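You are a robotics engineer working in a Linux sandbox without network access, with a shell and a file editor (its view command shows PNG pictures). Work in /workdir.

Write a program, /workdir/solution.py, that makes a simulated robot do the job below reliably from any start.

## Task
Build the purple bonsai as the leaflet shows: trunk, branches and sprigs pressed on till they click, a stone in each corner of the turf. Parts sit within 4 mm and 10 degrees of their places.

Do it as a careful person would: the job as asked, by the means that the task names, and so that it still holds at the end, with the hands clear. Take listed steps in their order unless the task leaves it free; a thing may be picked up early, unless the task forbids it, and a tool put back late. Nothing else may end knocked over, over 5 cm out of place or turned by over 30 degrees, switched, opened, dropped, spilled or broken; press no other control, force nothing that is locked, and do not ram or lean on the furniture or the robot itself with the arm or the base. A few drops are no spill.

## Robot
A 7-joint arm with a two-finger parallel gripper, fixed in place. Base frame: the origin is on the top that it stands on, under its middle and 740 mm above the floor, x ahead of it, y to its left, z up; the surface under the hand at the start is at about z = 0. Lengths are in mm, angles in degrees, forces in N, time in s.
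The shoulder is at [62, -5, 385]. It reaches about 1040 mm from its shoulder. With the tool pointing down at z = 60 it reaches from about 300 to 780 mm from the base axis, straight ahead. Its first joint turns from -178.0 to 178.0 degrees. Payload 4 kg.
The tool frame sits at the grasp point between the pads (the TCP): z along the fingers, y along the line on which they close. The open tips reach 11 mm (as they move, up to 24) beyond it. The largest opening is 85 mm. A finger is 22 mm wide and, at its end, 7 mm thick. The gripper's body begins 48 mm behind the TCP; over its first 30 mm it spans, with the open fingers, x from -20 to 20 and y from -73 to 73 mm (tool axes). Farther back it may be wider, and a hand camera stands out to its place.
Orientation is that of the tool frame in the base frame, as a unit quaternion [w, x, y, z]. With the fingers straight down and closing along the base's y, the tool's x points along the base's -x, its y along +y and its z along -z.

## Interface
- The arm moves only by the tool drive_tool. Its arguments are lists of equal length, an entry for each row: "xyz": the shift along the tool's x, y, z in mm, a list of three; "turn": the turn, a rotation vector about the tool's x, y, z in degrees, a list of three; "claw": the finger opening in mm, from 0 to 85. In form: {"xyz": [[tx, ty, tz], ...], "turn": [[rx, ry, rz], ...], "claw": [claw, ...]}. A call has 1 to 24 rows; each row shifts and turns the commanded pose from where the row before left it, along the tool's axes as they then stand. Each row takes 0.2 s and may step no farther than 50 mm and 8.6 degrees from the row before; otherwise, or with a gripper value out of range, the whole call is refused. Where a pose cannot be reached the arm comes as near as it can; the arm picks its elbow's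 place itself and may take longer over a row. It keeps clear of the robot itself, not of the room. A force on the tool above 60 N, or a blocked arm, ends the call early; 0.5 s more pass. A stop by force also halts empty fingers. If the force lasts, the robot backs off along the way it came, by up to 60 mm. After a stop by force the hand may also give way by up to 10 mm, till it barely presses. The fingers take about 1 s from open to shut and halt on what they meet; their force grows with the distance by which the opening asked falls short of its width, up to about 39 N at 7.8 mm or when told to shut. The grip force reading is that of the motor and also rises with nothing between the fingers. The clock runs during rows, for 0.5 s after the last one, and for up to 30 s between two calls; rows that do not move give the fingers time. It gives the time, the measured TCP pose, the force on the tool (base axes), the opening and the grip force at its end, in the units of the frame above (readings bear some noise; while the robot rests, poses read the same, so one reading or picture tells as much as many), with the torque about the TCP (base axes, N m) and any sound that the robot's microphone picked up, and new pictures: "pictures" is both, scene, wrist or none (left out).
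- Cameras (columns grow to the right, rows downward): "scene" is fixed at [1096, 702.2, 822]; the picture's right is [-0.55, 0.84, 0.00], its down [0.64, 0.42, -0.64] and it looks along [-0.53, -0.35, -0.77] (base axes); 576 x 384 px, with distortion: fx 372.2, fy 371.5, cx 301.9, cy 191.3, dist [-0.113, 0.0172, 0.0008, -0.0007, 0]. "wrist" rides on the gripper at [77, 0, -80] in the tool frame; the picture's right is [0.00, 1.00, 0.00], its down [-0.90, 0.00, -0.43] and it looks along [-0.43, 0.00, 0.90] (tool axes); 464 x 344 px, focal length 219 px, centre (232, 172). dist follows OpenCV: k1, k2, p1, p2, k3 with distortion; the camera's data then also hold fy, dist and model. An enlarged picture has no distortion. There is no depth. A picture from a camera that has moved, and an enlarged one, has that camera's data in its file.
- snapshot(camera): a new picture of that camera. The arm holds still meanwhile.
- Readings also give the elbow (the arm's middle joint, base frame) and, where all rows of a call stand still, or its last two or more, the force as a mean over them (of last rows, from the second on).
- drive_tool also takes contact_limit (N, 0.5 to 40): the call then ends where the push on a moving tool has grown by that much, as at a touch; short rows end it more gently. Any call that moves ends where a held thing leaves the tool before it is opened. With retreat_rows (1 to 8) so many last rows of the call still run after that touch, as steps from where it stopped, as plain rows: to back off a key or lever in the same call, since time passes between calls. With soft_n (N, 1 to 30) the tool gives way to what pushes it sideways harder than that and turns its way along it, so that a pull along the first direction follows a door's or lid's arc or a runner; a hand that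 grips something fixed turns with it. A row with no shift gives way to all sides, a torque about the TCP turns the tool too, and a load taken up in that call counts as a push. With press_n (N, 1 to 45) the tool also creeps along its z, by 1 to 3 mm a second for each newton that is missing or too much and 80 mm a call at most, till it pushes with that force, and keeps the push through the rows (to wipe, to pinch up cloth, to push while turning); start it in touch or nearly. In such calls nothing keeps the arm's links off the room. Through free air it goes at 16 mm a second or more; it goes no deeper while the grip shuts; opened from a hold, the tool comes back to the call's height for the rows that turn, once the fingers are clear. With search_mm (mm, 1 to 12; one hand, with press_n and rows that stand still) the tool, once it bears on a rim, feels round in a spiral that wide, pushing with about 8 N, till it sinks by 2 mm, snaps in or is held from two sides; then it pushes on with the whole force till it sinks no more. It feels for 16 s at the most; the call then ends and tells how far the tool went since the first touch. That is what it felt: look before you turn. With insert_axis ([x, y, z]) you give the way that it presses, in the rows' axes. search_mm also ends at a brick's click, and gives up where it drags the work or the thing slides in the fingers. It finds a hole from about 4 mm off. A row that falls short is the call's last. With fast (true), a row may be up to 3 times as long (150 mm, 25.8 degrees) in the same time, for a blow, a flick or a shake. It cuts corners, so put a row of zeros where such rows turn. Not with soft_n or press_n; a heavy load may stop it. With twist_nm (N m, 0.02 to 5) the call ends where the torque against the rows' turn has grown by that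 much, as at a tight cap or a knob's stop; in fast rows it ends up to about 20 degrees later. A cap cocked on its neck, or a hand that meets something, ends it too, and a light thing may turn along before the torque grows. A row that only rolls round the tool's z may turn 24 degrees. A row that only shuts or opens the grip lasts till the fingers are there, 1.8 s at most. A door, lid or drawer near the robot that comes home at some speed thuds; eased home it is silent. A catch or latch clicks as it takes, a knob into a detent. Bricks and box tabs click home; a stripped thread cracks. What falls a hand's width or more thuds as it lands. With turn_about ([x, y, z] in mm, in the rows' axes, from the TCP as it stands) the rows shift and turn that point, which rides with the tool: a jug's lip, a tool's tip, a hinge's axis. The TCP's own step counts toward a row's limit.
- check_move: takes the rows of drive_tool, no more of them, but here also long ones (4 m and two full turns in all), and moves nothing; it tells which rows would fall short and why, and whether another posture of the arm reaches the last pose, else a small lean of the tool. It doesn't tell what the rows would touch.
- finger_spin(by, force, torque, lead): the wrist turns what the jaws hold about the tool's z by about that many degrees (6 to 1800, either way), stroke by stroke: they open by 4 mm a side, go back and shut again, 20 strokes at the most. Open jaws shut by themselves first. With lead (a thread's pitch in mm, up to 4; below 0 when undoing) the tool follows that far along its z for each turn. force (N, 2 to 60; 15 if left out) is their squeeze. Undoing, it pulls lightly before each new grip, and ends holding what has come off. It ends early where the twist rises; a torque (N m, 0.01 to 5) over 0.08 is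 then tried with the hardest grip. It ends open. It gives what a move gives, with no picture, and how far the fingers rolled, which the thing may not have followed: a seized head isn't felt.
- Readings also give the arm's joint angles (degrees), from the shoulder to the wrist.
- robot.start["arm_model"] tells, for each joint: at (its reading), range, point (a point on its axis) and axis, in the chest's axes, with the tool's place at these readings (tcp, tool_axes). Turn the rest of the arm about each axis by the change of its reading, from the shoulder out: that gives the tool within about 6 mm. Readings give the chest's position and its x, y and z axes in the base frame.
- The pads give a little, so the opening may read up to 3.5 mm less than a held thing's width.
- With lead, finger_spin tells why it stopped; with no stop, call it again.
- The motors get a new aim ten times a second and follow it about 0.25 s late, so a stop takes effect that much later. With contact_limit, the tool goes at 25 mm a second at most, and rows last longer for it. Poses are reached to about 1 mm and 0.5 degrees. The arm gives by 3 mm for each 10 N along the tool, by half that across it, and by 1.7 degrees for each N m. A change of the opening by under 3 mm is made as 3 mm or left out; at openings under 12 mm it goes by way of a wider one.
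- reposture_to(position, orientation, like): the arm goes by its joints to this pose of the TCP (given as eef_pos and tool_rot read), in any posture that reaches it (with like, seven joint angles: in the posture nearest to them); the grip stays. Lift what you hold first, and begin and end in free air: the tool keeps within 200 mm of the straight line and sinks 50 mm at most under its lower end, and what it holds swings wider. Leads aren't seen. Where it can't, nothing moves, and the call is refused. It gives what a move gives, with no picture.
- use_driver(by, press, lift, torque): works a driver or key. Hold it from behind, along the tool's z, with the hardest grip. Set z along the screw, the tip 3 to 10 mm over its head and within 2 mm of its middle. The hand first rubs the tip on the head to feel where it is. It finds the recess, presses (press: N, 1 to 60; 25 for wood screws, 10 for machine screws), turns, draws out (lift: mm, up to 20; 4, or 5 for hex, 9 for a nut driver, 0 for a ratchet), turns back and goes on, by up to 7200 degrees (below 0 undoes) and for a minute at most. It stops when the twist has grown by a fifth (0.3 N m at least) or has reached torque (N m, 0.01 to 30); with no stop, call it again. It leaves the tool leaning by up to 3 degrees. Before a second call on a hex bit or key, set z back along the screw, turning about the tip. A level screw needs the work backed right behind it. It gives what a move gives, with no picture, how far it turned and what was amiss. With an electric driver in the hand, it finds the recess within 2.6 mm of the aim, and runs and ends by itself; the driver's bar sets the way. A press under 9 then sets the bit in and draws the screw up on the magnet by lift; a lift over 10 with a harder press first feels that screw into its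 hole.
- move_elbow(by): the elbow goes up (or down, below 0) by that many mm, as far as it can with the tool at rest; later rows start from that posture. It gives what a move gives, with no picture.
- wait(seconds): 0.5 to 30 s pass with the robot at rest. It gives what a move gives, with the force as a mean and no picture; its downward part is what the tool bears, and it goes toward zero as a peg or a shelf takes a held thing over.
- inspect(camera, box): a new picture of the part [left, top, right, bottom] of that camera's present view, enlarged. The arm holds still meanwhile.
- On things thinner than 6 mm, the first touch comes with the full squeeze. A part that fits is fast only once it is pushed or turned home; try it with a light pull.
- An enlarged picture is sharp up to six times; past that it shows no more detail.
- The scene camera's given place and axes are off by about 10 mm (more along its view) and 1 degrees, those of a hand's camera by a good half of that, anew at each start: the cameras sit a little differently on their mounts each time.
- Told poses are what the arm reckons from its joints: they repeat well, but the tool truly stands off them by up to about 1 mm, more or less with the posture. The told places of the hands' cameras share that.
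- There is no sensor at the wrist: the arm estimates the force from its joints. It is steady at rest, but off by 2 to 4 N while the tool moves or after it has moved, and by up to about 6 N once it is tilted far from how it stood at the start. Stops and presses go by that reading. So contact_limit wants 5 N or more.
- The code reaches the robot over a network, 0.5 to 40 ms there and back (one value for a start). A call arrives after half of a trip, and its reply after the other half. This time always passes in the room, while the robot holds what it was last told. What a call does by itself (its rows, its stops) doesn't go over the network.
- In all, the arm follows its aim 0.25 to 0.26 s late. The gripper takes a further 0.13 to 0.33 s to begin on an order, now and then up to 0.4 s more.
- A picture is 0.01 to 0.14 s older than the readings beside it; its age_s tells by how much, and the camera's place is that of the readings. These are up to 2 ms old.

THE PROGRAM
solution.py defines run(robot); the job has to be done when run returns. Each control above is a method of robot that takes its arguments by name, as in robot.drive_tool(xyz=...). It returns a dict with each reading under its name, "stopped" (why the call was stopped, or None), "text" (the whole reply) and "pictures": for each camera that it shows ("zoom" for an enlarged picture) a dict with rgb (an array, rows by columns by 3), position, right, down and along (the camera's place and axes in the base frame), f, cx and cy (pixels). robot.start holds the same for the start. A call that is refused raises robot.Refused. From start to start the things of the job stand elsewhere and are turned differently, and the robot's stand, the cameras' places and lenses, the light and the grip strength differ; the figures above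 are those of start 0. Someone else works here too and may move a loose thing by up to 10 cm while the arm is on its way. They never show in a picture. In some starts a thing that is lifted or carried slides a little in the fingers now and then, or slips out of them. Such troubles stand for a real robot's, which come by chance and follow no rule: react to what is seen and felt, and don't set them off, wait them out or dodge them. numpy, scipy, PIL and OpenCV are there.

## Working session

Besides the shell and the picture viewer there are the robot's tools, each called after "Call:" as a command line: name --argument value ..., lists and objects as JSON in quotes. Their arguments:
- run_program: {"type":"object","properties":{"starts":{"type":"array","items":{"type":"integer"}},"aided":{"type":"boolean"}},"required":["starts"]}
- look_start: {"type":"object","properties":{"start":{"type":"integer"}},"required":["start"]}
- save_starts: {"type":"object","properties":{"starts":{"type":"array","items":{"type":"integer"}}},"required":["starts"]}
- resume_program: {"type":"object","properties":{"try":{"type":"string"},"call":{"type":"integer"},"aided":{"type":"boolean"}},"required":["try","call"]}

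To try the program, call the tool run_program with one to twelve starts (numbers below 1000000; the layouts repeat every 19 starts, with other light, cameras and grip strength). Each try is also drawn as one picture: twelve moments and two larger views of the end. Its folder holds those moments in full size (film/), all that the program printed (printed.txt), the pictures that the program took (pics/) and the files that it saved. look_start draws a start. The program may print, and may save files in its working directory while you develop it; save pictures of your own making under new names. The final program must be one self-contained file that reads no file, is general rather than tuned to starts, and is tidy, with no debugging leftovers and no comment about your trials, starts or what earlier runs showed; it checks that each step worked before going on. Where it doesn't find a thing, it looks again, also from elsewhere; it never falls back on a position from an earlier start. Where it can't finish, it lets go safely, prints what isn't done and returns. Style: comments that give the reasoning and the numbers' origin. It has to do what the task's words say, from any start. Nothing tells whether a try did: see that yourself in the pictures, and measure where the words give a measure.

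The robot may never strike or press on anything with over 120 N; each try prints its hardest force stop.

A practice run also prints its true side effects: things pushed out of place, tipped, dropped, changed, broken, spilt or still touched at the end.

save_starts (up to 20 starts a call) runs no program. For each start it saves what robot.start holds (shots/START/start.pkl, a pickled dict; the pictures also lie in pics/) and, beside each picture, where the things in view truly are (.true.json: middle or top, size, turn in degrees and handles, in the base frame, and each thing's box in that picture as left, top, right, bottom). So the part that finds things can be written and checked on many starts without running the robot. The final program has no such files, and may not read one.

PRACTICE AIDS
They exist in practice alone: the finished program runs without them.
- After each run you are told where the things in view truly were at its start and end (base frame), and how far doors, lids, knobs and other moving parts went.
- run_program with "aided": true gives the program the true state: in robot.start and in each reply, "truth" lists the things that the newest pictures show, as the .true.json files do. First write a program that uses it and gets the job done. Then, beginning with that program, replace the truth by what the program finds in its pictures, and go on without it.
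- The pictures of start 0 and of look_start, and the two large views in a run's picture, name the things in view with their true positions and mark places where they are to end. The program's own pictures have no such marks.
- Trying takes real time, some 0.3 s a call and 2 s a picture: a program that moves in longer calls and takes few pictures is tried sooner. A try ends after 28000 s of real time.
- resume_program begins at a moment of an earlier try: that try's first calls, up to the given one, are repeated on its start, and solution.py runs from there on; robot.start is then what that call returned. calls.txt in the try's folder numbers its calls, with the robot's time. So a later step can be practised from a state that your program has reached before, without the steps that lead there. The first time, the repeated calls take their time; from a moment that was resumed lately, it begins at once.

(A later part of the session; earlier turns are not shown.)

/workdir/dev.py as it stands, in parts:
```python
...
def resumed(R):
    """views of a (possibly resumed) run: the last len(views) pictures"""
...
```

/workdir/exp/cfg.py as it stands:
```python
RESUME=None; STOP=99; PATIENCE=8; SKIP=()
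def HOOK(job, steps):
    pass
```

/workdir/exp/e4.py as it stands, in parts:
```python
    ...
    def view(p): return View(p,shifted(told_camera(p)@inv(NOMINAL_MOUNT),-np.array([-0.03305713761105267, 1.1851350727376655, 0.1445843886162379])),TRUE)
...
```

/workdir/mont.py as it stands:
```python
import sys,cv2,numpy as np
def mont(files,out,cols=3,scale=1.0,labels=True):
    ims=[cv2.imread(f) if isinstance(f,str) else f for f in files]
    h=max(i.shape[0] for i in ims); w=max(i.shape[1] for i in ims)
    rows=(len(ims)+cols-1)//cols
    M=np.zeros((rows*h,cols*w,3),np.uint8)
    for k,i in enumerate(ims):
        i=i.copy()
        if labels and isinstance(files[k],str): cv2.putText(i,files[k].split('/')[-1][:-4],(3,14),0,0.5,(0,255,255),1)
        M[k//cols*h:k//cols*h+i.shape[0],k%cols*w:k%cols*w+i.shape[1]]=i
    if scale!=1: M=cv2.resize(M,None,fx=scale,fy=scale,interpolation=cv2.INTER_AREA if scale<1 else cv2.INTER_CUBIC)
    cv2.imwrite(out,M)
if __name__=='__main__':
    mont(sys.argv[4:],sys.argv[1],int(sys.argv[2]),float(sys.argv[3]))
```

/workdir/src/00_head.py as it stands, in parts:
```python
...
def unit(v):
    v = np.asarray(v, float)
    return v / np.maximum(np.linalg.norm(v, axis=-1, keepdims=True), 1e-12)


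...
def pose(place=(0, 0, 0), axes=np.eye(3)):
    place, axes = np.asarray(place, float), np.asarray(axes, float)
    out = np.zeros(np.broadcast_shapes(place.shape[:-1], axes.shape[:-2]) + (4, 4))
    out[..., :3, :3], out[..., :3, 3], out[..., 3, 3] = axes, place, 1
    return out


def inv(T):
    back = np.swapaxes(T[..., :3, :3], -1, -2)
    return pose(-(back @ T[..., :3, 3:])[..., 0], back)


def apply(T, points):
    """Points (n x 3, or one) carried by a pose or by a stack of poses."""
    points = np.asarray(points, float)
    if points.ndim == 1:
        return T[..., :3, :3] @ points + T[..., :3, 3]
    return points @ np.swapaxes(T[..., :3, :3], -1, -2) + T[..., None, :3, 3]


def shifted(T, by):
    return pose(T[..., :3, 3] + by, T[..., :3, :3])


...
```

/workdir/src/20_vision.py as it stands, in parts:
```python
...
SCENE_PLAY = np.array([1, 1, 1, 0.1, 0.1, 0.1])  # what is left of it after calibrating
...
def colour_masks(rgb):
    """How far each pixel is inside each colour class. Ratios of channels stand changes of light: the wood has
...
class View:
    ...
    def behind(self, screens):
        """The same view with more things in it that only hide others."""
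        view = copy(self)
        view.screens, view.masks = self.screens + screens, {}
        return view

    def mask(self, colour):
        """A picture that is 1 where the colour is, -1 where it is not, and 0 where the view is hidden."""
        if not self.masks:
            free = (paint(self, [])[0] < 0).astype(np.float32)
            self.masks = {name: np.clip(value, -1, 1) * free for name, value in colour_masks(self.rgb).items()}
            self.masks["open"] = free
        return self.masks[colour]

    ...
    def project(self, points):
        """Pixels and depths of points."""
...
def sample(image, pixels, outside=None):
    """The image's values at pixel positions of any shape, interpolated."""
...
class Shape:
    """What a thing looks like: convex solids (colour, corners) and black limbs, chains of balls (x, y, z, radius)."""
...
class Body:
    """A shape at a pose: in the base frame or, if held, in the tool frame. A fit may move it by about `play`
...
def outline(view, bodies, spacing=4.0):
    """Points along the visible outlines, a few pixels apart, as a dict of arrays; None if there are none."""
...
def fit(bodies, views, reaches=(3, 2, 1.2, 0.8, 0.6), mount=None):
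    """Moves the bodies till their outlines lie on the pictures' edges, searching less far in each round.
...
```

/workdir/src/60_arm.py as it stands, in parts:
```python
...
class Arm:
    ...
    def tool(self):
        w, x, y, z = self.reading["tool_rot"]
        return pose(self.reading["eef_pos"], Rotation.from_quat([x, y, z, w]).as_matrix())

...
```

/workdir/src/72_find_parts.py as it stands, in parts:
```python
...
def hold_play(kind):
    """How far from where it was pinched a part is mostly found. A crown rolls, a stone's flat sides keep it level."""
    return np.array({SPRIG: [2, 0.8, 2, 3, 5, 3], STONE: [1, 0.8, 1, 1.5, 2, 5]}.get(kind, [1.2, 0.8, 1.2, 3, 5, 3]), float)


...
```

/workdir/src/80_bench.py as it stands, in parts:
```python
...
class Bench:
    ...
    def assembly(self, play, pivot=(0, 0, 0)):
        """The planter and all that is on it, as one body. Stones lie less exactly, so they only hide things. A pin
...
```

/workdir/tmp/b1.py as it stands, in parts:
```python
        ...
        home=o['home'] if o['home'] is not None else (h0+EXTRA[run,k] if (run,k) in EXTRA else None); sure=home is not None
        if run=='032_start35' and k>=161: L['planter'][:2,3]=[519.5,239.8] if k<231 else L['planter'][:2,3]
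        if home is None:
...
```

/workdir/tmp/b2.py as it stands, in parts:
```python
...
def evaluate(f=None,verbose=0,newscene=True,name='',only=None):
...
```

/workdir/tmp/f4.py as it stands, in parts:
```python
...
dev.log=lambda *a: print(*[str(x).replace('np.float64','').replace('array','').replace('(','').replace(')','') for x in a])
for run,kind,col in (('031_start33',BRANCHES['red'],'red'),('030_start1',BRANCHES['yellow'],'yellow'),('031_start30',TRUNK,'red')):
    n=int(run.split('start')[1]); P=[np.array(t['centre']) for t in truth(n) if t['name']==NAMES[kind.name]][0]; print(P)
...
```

View /workdir/tmp/a.png

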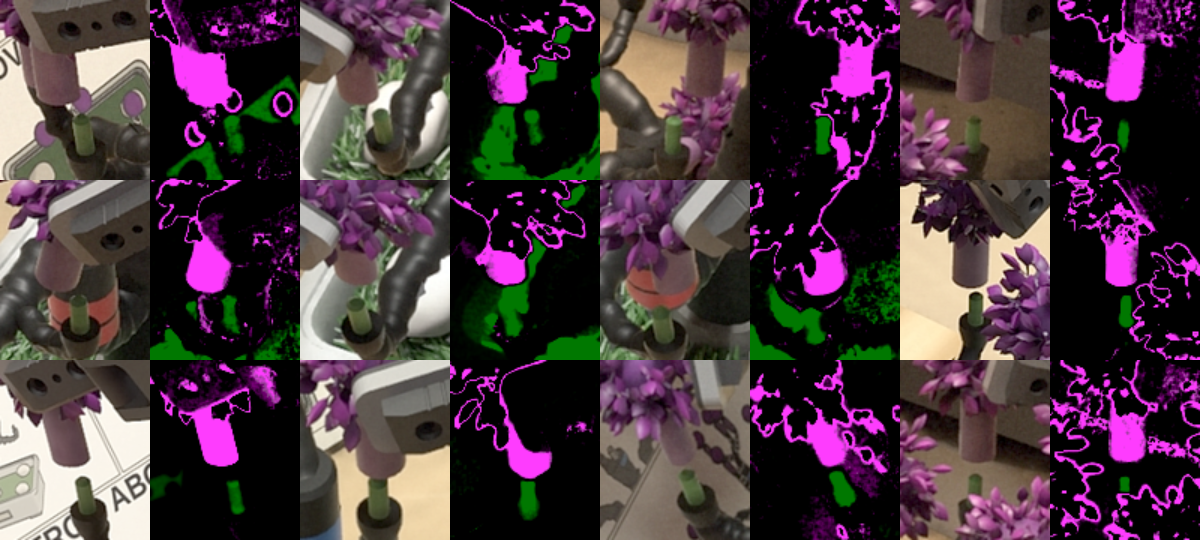

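```bash
cd /workdir && cat > tmp/b7.py <<'E'
import sys; sys.path.insert(0,'tmp')
from b2 import *
LOG=[]
def stem_shift(view,held,tool,sight,top=9,slack=(0,-1.2,1.2)):
    bare=copy(view); bare.screens,bare.masks=[],{}
    at=tool@held.pose
    o=outline(bare,[Body(Shape(held.shape.solids[:1]),at)],2)
    low=apply(inv(at),o['point'])[:,2]<top
    P,N=o['point'][low],o['normal'][low]
    across=unit(np.cross(sight,at[:3,3]-view.pose[:3,3]))
    S=np.arange(-12,12.1,0.4); sh=(S[:,None,None]*sight+np.array(slack)[:,None]*across).reshape(-1,3)
    px,depth=view.project(P+sh[:,None]); k=view.focal[0]/depth[...,None]*N; m=bare.mask('stem')
    sc=np.mean([sample(m,px-d*k,0)-sample(m,px+d*k,0) for d in (0.5,1.2,2.5)],(0,2)).reshape(len(S),-1)/2
    sc=(sc-0.03*np.abs(slack)).max(1)
    i=np.argmax(sc-0.01*np.abs(S)); return S[i],sc[i]
def mk(thr=0.4,joint=False,und=1,focus2=40,top=9):
  def mates(self,place,views,radius):
    held,(wrist,scene)=self.held,views
    target=self.assembly((2,2,0.7,0.2,0.2,0.7),place[:3,3])
    sight=unit(apply(target.pose,target.pivot)-wrist.pose[:3,3]); st=sight@wrist.tool[:3,:3]
    t0=apply(target.pose,target.pivot); h0=held.pose[:3,3]
    def undrift():
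        target.pose=shifted(target.pose,und*((t0-apply(target.pose,target.pivot))@sight)*sight)
        held.pose=shifted(held.pose,und*((h0-held.pose[:3,3])@st)*st)
    fit([target],[wrist.behind([held])],(5,3,2,1.2)); undrift()
    registered=scene.behind([held]); registered.play=2*SCENE_PLAY
    b=Body(target.shape,target.pose,pivot=target.pivot)
    fit([b],[registered],(6,4,2.5,1.5,1))
    scene.pose,scene.play=registered.fitted,SCENE_PLAY/2
    held.play=hold_play(held.kind); target.play,target.focus=0.6*target.play,radius
    s,sc=stem_shift(scene,held,wrist.tool,sight,top)
    if joint:
        if sc>thr: target.pose=shifted(target.pose,-s*sight); scene.pose=shifted(scene.pose,-s*sight)
        fit([held,target],views,(6,5,4,3,2,1.2,.8,.6) if joint==1 else (4,3,2,1.2,.8,.6))
        scene.pose=scene.fitted
    else:
        fit([held,target],[wrist],(6,5,4,3,2,1.2,.8,.6)); undrift()
        held.seen_in=np.r_[held.seen_in,0];  target.seen_in=np.r_[target.seen_in,0]
    if focus2:
        registered=scene.behind([held]); registered.play=SCENE_PLAY
        b=Body(target.shape,target.pose,pivot=target.pivot); b.focus=focus2; fit([b],[registered],(3,2,1.2,.8,.6)); scene.pose=registered.fitted; target.seen_in[1]=b.seen_in[0]
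        s,sc=stem_shift(scene,held,wrist.tool,sight,top)
        if sc>thr: target.pose=shifted(target.pose,-s*sight); scene.pose=scene.fitted=shifted(scene.pose,-s*sight)
    held.seen_in[1]=int(20*sc); LOG.append((s,sc))
    return target
  return mates
if __name__=='__main__':
    evaluate(mk(),name='template',verbose=2)
    evaluate(mk(joint=1,focus2=0),name='template then joint')
    evaluate(mk(joint=1),name='template, joint, template',verbose=2)
E
python tmp/b7.py
```

```text
Traceback (most recent call last):
  File "/workdir/tmp/b7.py", line 48, in <module>
    evaluate(mk(),name='template',verbose=2)
    ~~~~~~~~^^^^^^^^^^^^^^^^^^^^^^^^^^^^^^^^
  File "/workdir/tmp/b2.py", line 28, in evaluate
    t=(f or Job.measure_mates)(job,L['place'],views,30); h=job.held
  File "/workdir/tmp/b7.py", line 31, in mates
    s,sc=stem_shift(scene,held,wrist.tool,sight,top)
         ~~~~~~~~~~^^^^^^^^^^^^^^^^^^^^^^^^^^^^^^^^^
  File "/workdir/tmp/b7.py", line 7, in stem_shift
    o=outline(bare,[Body(Shape(held.shape.solids[:1]),at)],2)
                         ~~~~~^^^^^^^^^^^^^^^^^^^^^^^
  File "src", line 370, in __init__
ValueError: 8 is not in list
```

```bash
cd /workdir && sed -i 's/Shape(held.shape.solids\[:1\])/Shape([("lilac",held.shape.solids[0][1])])/' tmp/b7.py && python tmp/b7.py
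```

```text
   30/0 134 ? [ 0.4 -2.1 -0.5] [65 13] [46 37] losz 0.04 ang 76 w31 dh 0.0 [-1.8  6.1  1.4]
   30/2 182  [-2.1 -3.1  4. ] [57 14] [ 7 54] losz -0.64 ang 39 w44 dh -0.0 [-1.8  0.5 -0.5]
   30/2 199  [-0.7 -2.9  3.1] [56 13] [ 5 54] losz -0.64 ang 39 w44 dh -0.0 [-1.3 -1.3 -1.5]
   30/5 128  [ 1.8  2.  -0.1] [ 1 15] [ 0 46] losz -0.24 ang 120 w42 dh 0.0 [ 1.1  0.8 -0.5]
   32/28 229  [ 4.3 -0.4 -1.3] [74  5] [57 14] losz -0.27 ang 97 w33 dh -0.0 [ 0.7  1.4 -0.6]
   32/28 258  [ 2.1  0.1 -2.3] [50  5] [62  6] losz -0.63 ang 99 w44 dh -0.1 [ 3.3 -0.2  0.1]
   32/31 210  [-3.1 -0.1  2.2] [71  8] [62 21] losz -0.41 ang 114 w44 dh -0.0 [ 4.6 -0.1 -2.5]
   32/35 231  [ 2.4 -6.7 -2.5] [74 14] [21 10] losz -0.22 ang 100 w33 dh 0.0 [ 3.4  5.9 -2.6]
   32/35 245  [ 8.2 -0.3 -2.2] [16 16] [63 19] losz -0.18 ang 98 w33 dh 0.1 [0.4 0.8 1.1]
   32/35 259  [ 5.8 -0.4 -1.5] [72  9] [94 12] losz -0.40 ang 68 w44 dh -0.1 [ 3.3  1.5 -0.2]
   32/35 269 ? [-4.9 -2.  -2.3] [20 16] [40  8] losz 0.38 ang 131 w33 dh -0.2 [ 5.6 -2.  -0.5]
template rms [1.63 1.06 1.54] med 0.79 >1.5/3/6: 18 8 2 of 81 scene ok 75 24s
template then joint rms [2.02 0.95 1.66] med 0.75 >1.5/3/6: 15 9 3 of 81 scene ok 75 26s
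   30/1 244  [2.1 0.8 0.9] [38 16] [0 1] losz -0.36 ang 100 w44 dh 0.3 [ 2.5  0.3 -0.5]
   30/2 136  [ 5.6 -0.   0.1] [62  0] [47  0] losz 0.02 ang 43 w33 dh 3.8 [-1.4 -0.4  0.2]
   30/2 182  [-2.  -1.7  4.3] [57 14] [ 3 54] losz -0.64 ang 39 w44 dh -0.3 [-1.3  0.4 -0.1]
   30/2 199  [-2.1 -1.8  4.6] [55 13] [ 6 53] losz -0.64 ang 39 w44 dh 0.1 [-1.2 -1.5 -1.5]
   32/28 229  [ 5.1 -0.4 -1.5] [72  5] [58 14] losz -0.27 ang 97 w33 dh 0.7 [ 0.6  1.5 -0.6]
   32/31 210  [-3.8 -0.   2.6] [71  8] [62 17] losz -0.41 ang 114 w44 dh -1.2 [ 4.3 -0.1 -2.3]
   32/35 231  [ 1.9 -6.7 -2.4] [74 13] [11 18] losz -0.22 ang 100 w33 dh -0.5 [ 2.7  6.5 -2.5]
   32/35 245  [ 9.  -0.2 -1.5] [17 15] [61 21] losz -0.18 ang 98 w33 dh 2.0 [1.4 0.2 0.7]
   32/35 259  [ 3.7 -0.5 -0. ] [69 12] [98 23] losz -0.40 ang 68 w44 dh -0.5 [ 4.3 -0.1 -1.2]
   32/35 269 ? [-8.9 -1.8 -2.3] [21 16] [42 58] losz 0.38 ang 131 w33 dh -1.9 [ 7.4 -3.  -0.2]
template, joint, template rms [1.93 0.95 1.59] med 0.77 >1.5/3/6: 17 7 3 of 81 scene ok 75 33s
```

```bash
cd /workdir && cat > tmp/b8.py <<'E'
from dev import *
ims=[]
for run,ks in (('032_start29',(158,159,160)),('032_start35',(244,268,275,161)),('032_start28',(145,146,186)),('030_start1',(151,152))):
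    V=resumed(run)
    for k in ks:
        v=V[k]; m=np.clip(colour_masks(v.rgb)['stem'],-1,1)
        r,g,b=cv2.split(cv2.GaussianBlur(v.rgb,(0,0),1.0)+5)
        row=[255*(v.rgb[...,::-1]/255)**.6, np.dstack([m*127+127]*3)]
        im=np.hstack([cv2.resize(x[:290,130:334].astype(np.uint8),(163,232)) for x in row]); cv2.putText(im,run[-2:]+' %d'%k,(3,12),0,.45,(0,255,255)); ims.append(im)
cv2.imwrite('tmp/a.png',np.vstack([np.hstack(ims[i:i+4]) for i in range(0,len(ims),4)]))
E
python tmp/b8.py
```

```text
(no output)
```

View /workdir/tmp/a.png

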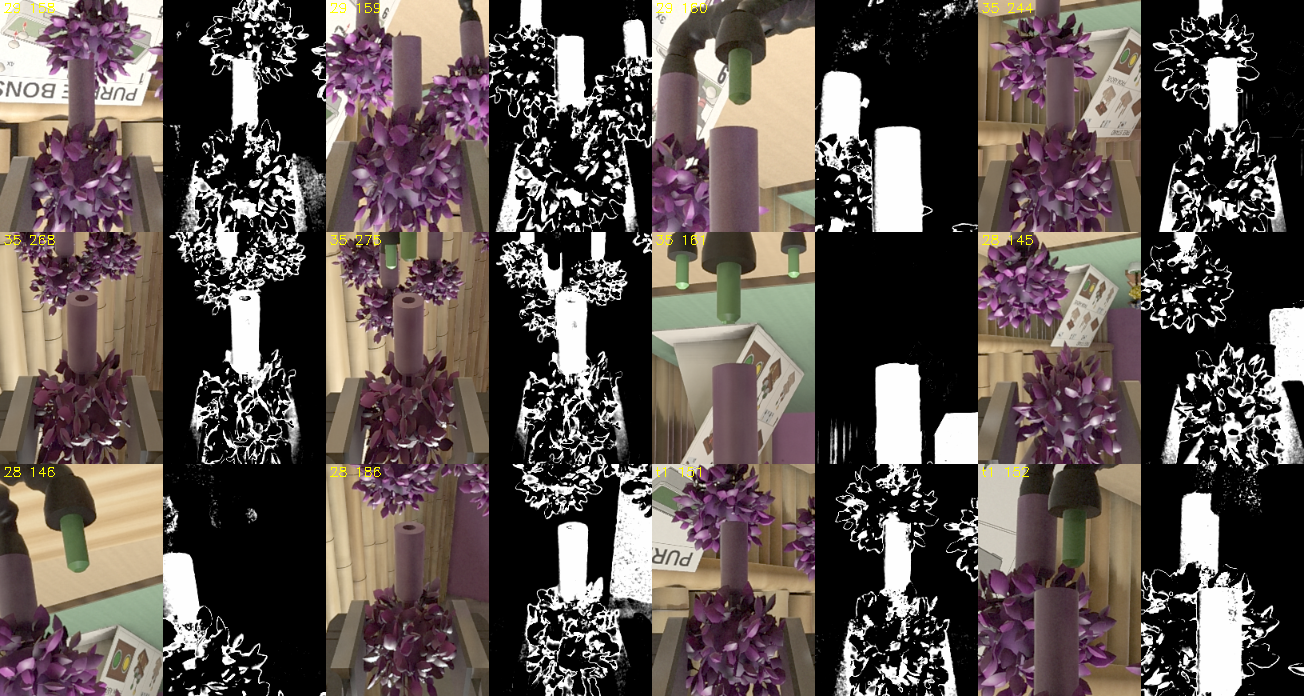

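```bash
cd /workdir && wc -l src/* && cat build.sh && cat prep.py
```

```text
   101 src/00_head.py
    25 src/05_dev.py
    93 src/10_kin.py
   342 src/20_vision.py
    68 src/30_hand.py
    52 src/39_limbs.py
   269 src/40_parts.py
   191 src/50_plan.py
   154 src/60_arm.py
   104 src/70_find.py
   270 src/72_find_parts.py
   244 src/80_bench.py
   339 src/85_hold.py
   289 src/90_job.py
  2541 total
#!/bin/bash
# ./build.sh [extra files]: all of src/ (plus extras) -> solution.py ; FINAL=1 strips the DEV lines
cd /workdir; cat src/*.py "$@" > solution.py
if [ -n "$FINAL" ]; then sed -i '/# DEV$/d' solution.py; fi
python3 -m py_compile solution.py && wc -l solution.py
#!/usr/bin/env python3
# prep.py [run state [stop]] : builds solution.py (optionally to resume) and tells the call number
import sys,glob,pickle,os
a=sys.argv[1:]; main=os.environ.get('MAIN','')
path=None; stop=int(a[2]) if len(a)>2 else 99
if a and a[0]!='-':
    R=glob.glob(f'/workdir/runs/{a[0]}*')[0]; path=f'{R}/{a[1]}.pkl'; t=pickle.load(open(path,'rb'))['t']
    calls=[l.split() for l in open(R+'/calls.txt') if l[0].isdigit()]
    n=max(int(c[0]) for c in calls if float(c[1])<=t+0.45); print(os.path.basename(R),'call',n,'t',t,calls[n-1:n+1])
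open('/workdir/exp/cfg.py','w').write(f'RESUME={path!r}; STOP={stop}; PATIENCE={os.environ.get("PAT",3)}; SKIP={os.environ.get("SKIP","()")}\ndef HOOK(job, steps):\n    '+os.environ.get('HOOK','pass')+'\n')
os.system('cd /workdir && ./build.sh exp/cfg.py exp/state.py '+main)
```

```bash
cd /workdir && cat src/90_job*
```

```text
# ---------------------------------------------------------------- building

FAULTS = (Trouble, ValueError, IndexError)  # the latter two come from fits that find nothing to go by
PATIENCE = 30  # how many mishaps are put right before the job is given up


class Guess:
    """The odds of where a held part's home truly is, from where the cameras put it. The hand camera errs by some 3 mm
    along its line of sight. Touches narrow it down: a peg slides in from 1 mm off, from 2.5 mm off it still gets
    2.2 mm deep into the socket's mouth, and from 7.5 mm off a pin misses a stem altogether."""

    AXIS = np.arange(-7.2, 7.3, 0.4)
    HOMES = block(AXIS, AXIS, AXIS).reshape(-1, len(AXIS), 3)  # places x heights

    def __init__(self, depth, sight, across):
        self.flat = depth + 0.8  # the height over home at which the part's flat end is felt to bear on the peg
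        spread = 9 * np.outer(sight, sight) + np.diag([across, across, 1.2]) ** 2
        self.odds = (1 + np.sum(self.HOMES @ np.linalg.inv(spread) * self.HOMES, -1) / 6) ** -4.5

    def best(self):
        """The place that is most worth trying."""
        off = cdist(self.HOMES[:, 0], self.HOMES[:, 0])
        k = np.argmax((np.exp(-off ** 2) + 0.1 * (off < 2.5) - 0.3 * (off > 7.5)) @ self.odds.sum(1))
        return np.average(self.HOMES[k], 0, self.odds[off[k] < 1.5].sum(0))

    def stuck_at(self, place):
        off = norm(self.HOMES[..., :2] - place[:2])
        height = self.HOMES[..., 2] + self.flat - 2.2 * np.exp(-(off / 2.6) ** 8)
        self.odds *= (np.exp(-0.5 * ((place[2] - height) / 0.5) ** 2) * (off < 8.3) + 0.03) * (1 - 0.85 * np.exp(-off ** 4))

    def missed_at(self, place):
        self.odds *= (norm(self.HOMES[..., :2] - place[:2]) > 6.8) + 0.01


class Job(Handler):
    mishaps = 0

    def line_up(self, step, place):
        """Brings the held part 8 mm over its peg and measures both: the hand camera sees finely across its line of
        sight, the scene camera makes up for the rest. Returns the tool pose at which the part is home,
        and a guess at its error."""
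        arm, held, height = self.arm, self.held, step.depth + 8
        arm.glide(shifted(self.planter.pose @ place @ inv(held.pose), height * UP), 8)
        DEV["tag"] = "lineup"  # DEV
        radius = {SPRIG: 30, STONE: 70}.get(step.kind, 60)
        views = [arm.look(apply(self.planter.pose @ place, [0, 0, height]), radius, camera) for camera in ("wrist", "scene")]
        before = held.pose  # DEV
        save("lineup%d" % views[0].number, dict(held=held.pose, pivot=held.pivot, planter=self.planter.pose, place=place, step=step.name, built=[(s.name, s.measured) for s in self.built], opening=arm.opening, truth=DEV.get("truth")))  # DEV
        target = self.measure_mates(place, views, radius)
        log("line up: held", (held.pose - before)[:3, 3], rotvec(held.pose[:3, :3] @ before[:3, :3].T), "match %.2f" % held.match, held.seen_in, "target", ((target.pose - self.planter.pose) @ place)[:3, 3], "match %.2f" % target.match, target.seen_in, "pic", views[0].number); note_truth(held, arm.tool)  # DEV
        sight = unit(arm.tool[:3, :3] @ (held.pose - arm.mount)[:3, 3])
        clear = step.kind is SPRIG and target.match > 0.3 and min(held.seen_in[0], target.seen_in[0]) > 18
        return (target.pose if target.match > 0.3 else self.planter.pose) @ place @ inv(held.pose), Guess(step.depth, sight, 0.6 if clear else 1.5)

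    def measure_mates(self, place, views, radius):
        """Fits the held part and the tree: first as a whole, then only round the place, as each joint has some play."""
        held, scene = self.held, views[1]
        target = self.assembly((2, 2, 0.7, 0.2, 0.2, 0.7), place[:3, 3])
        fit([target], [view.behind([held]) for view in views[:1]], (5, 3, 2, 1.2))
        registered = scene.behind([held])
        registered.play = 2 * SCENE_PLAY
        fit([Body(target.shape, target.pose)], [registered], (6, 4, 2.5, 1.5, 1))
        scene.pose, scene.play = registered.fitted, SCENE_PLAY / 2
        target.play, target.focus = 0.6 * target.play, radius
        held.play = hold_play(held.kind)
        fit([held, target], views, (6, 5, 4, 3, 2, 1.2, 0.8, 0.6))
        return target

    def enter(self, step, home, guess):
        """Lowers the held part onto its peg, and returns the tool pose at which it is home, or None. While it bears
        on the peg's end, it is lifted and tried a little aside: rubbing would drag the planter or tip the part."""
        arm = self.arm
        heights = np.r_[step.depth + np.arange(2, -4, -1), np.arange(step.depth - 5, -6, -2)]
        for _ in range(10):
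            aside = guess.best()
            at = shifted(home, aside)
            arm.aim = arm.tool
            arm.glide(shifted(at, (step.depth + 3.5) * UP), 3)
            arm.drive([shifted(at, height * UP) for height in heights], contact_limit=6)
            touch = arm.tool
            log("touch at", (arm.tool - home)[:3, 3], "aimed", aside)  # DEV
            for force in (7, 11):  # it may only have met the socket's chamfer; while it sinks, it is on its way
                if (arm.tool - at)[2, 3] > step.depth / 3 and arm.opening > 2.5 and (force == 7 or (touch - arm.tool)[2, 3] > 1.2):
                    arm.push(force)
                    log("pushed to", (arm.tool - home)[:3, 3])  # DEV
            if not self.holding():
                raise Trouble(f"the {step.kind.name} has slipped out of the fingers")
            height = (arm.tool - at)[2, 3]
            if height > 0.55 * step.depth:
                guess.stuck_at((touch - home)[:3, 3])
            elif height < -4 or step.kind is SPRIG and norm(aside[:2]) > 2 and not self.sits(step):
                guess.missed_at((touch - home)[:3, 3])
            else:
                return at
            arm.line(shifted(arm.aim, max(step.depth + 5 - height, 5) * UP), 4)
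        return None

    def sits(self, step):
        """Whether the held part, which has not clicked, is on its peg. The hand sinks just as far if a branch tips in
        the fingers, or if a sprig slides down beside its pin and leaves the green bare."""
        DEV["tag"] = "sits"  # DEV
        arm, held, seat = self.arm, self.held, self.planter.pose @ step.seat
        if step.kind is SPRIG:
            pin = apply(seat, np.outer((5, 7, 9), UP))
            shown = [arm.look(pin[1], 30, camera).probe("green", pin, 2.5).mean() for camera in ("wrist", "scene")]
            log("pin shows", shown)  # DEV
            return max(shown) < 0.2
        found = find_in_hand(held, arm.look(apply(arm.tool, held.middle), held.kind.reach + 12), arm.opening)
        log("sits", found, "%.1f %.1f" % gap(arm.tool @ held.pose, seat))  # DEV
        return not found or np.all(np.less(gap(arm.tool @ held.pose, seat), (step.depth - 3, 12)))

    def put(self, step):
        """Carries the held part to its place, leaves it there and, if the grip allows, presses it home."""
        arm, held = self.arm, self.held
        self.watch_planter()
        for _ in range(2):  # a part that has slid in the fingers on the way wants another pose of the hand
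            before = held.pose
            goal = self.bring(self.planter.pose @ step.seat @ step.ways, 2 * step.ways[:, 2, 3], step.kind is SPRIG)
            self.measure_held()
            if np.all(np.less(gap(before, held.pose), (4, 6))):
                break
        clicks, place = arm.clicks, inv(self.planter.pose) @ goal
        for _ in range(3):
            home, guess = self.line_up(step, place)
            if step.kind is STONE:
                arm.aim = arm.tool
                arm.line(shifted(home, -0.8 * UP), 2, contact_limit=10)  # let go in the air, it spins
                log("stone left at", (arm.tool - home)[:3, 3], place[2, 3] - TURF)  # DEV
                break
            seated = self.enter(step, home, guess)
            if seated is not None and off_axis(inv(held.pose)) < 16.5:  # as by the trunk's stem; from farther out a press would tilt it
                arm.press((9, 13, 17, 22, 28), clicks, min(arm.tool[2, 3] - 3.5, seated[2, 3] - 2.5))
            step.fast = arm.clicks > clicks
            if step.fast or seated is not None and self.sits(step):
                break
            arm.line(shifted(arm.aim, (home[2, 3] + step.depth + 14 - arm.aim[2, 3]) * UP), 4)
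            self.measure_held()
        else:
            raise Trouble(f"the {step.name} does not go on")
        self.built.append(step)
        self.let_go()

    def press_from_above(self, step):
        """The pads slide on a smooth part from about 20 N on. Fingertips that stand on it need no friction."""
        arm, presses, clicks = self.arm, step.kind.presses, self.arm.clicks
        width, obstacles = presses["width"][0], self.obstacles()
        opening = width + 8 * (width > 0)
        tools = shifted(self.planter.pose @ step.seat @ presses["tool"], 5 * UP)
        cost, q = rate_grips(self.kin, obstacles, tools, np.full(len(tools), opening), 0, arm.joints, 0)
        cost += presses["cost"]
        log("presses", np.sort(cost)[:4], np.argmin(cost))  # DEV
        arm.grip(opening)
        k = self.travel(q, tools @ pose([0, 0, -BACK_OFF]), cost, obstacles)
        if k is None:
            raise Trouble(f"the {step.name} cannot be reached from above")
        arm.glide(tools[k] @ pose([0, 0, -15]), 12)
        arm.line(tools[k], 3, contact_limit=10)
        if width:  # shut any sooner, the fingers would close over a limb and tilt it
            arm.grip(width + 3)
            arm.push(8)
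            arm.grip(0)
        arm.press((8, 14, 20, 27, 35, 45), clicks, arm.tool[2, 3] - 12)
        step.fast = arm.clicks > clicks
        arm.grip(opening)
        arm.line(tools[k], 4)
        arm.line(tools[k] @ pose([0, 0, -BACK_OFF]), 12)

    def check(self, step):
        """Measures a part against the planter: a stone to see that it is in its place, a trunk or a branch because
        its turn matters for the parts that go on it. What is not there counts as loose again."""
        DEV["tag"] = "after"  # DEV
        kind, views = step.kind, []
        middle = apply(self.planter.pose @ step.seat, kind.middle)
        for count in range(4):
            self.vantage(middle, 250, views, (88, 70, 55) if kind is not SPRIG else (55, 42, 30), steep=kind is STONE and not views)
            views.append(self.arm.look(middle, kind.reach + 55))
            if count:
                part = Part(kind, self.planter.pose @ step.seat, (3, 3, 0.3, 0.5, 0.5, 8) if kind is STONE else (0.6, 0.6, 0.6, 0.7, 0.7, 2))
                self.built.remove(step)
                part.pivot, base = np.zeros(3), self.assembly((2, 2, 0.3, 0.05, 0.05, 1))
                self.built.append(step)
                fit([part, base], views, (6, 4, 3, 2, 1.2, 0.8, 0.6))
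                seen = inv(base.pose) @ part.pose
                log("check", (seen - step.seat)[:3, 3], rotvec(seen[:3, :3] @ step.seat[:3, :3].T), "match %.2f %.2f" % (part.match, base.match), "base", (base.pose - self.planter.pose)[:3, 3]); note_truth(part)  # DEV
                if base.match < 0.3:
                    self.follow_planter(views)
                elif part.match > 0.35:
                    break
        # Of the 4 mm and 10 degrees that are allowed, a little is kept for the error of measuring.
        if part.match > 0.2 and np.all(np.less(gap(seen, step.seat), (3.2, 6.5))):
            step.measured = step.seat if kind is STONE else seen
        elif kind is STONE or not step.fast:
            self.built.remove(step)
            self.loose.append(part)
            raise Trouble(f"the {step.name} is not in its place")

    def review(self):
        """Looks over the whole tree: a falling part may have moved a stone, or the hand may have brushed a sprig off."""
        DEV["tag"] = "review"  # DEV
        views = self.look_round(apply(self.planter.pose, [0, 0, 200]), 330, 170, 3, (55, 42, 30))
        self.follow_planter(views)
        for step, part in list(zip(self.built, self.tree())):
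            if step.kind is SPRIG:
                log("review", step.name, "%.2f" % presence(part, views))  # DEV
            if step.kind is STONE or step.kind is SPRIG and presence(part, views) < 0.3:
                self.attempt(self.check, step, tries=1)

    def fit_on(self, step):
        """Does what is left to do of a step."""
        if step not in self.built:
            if self.stale or len(self.loose) + len(self.built) < min(self.counted, PART_COUNT):
                self.survey()
            self.fetch(step)
            dump(self, "held%d" % len(self.built))  # DEV
            self.put(step)
        if not step.fast:
            dump(self, "set%d" % len(self.built))  # DEV
            self.press_from_above(step)
        if step.kind is not SPRIG or not step.fast:
            self.check(step)
        if not step.fast:
            raise Trouble(f"the {step.name} does not click")

    def attempt(self, action, *arguments, tries=6):
        """Tries an action till it works, putting right what goes wrong in between."""
        for _ in range(tries):
            try:
                self.recover()
                return action(*arguments)
            except FAULTS as trouble:
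                log("TROUBLE", trouble); isinstance(trouble, Trouble) or log(traceback.format_exc())  # DEV
                self.surveyed and dump(self, "trouble%d" % self.mishaps)  # DEV
                self.mishaps += 1
                if self.mishaps >= PATIENCE:
                    raise

    def left(self, steps):
        return [step for step in steps if not (step in self.built and step.fast)]

    def build(self, steps):
        """A step that will not work is tried again in the next round, when the table is clearer."""
        if RESUME: self.attempt = lambda *a, f=self.attempt, **k: delattr(self, "attempt")  # DEV
        self.attempt(lambda: self.survey(self.calibrate()), tries=3)
        if not self.counted:
            raise Trouble("the parts are not to be found")
        dump(self, "bench")  # DEV
        for _ in range(3):
            for step in self.left(steps):
                if steps.index(step) > STOP: return  # DEV
                if steps.index(step) in SKIP: continue  # DEV
                if step.mate is None or not self.left([step.mate]):
                    log("=====", step.name)  # DEV
                    self.attempt(self.fit_on, step)
                    dump(self, "done%d" % steps.index(step))  # DEV
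            self.attempt(self.review, tries=2)
            if SKIP: return  # DEV
            if not self.left(steps):
                return

    def leave(self):
        """Empties the hand and takes it well away from the tree."""
        try:
            if self.holding():
                self.lay_down()
            self.held = None
            self.vantage(apply(self.planter.pose, [0, 0, 150]), 400)
        except FAULTS:
            if self.holding():  # set it down right here
                self.arm.line(shifted(self.arm.aim, -self.arm.aim[2, 3] * UP), contact_limit=5)
                self.let_go()


def run(robot):
    DEV["robot"] = robot; DEV["start"] = robot.start  # DEV
    if RESUME: robot = Resumed(robot)  # DEV
    steps, job = leaflet_steps(), Job(robot)
    if RESUME: job = load(robot.real, RESUME, steps)  # DEV
    HOOK(job, steps)  # DEV
    try:
        job.build(steps)
    except FAULTS as trouble:
        print("Stopped:", trouble)
    except Exception as e: print(repr(e)); log(traceback.format_exc())  # DEV
    save("views", DEV["views"])  # DEV
    if job.surveyed:
        job.leave()
    left = [step.name for step in job.left(steps)]
    print(len(left), "left,", job.mishaps, "mishaps"); return  # DEV
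    print("Not done: " + ", ".join(left) if left else "The bonsai is built.")
```

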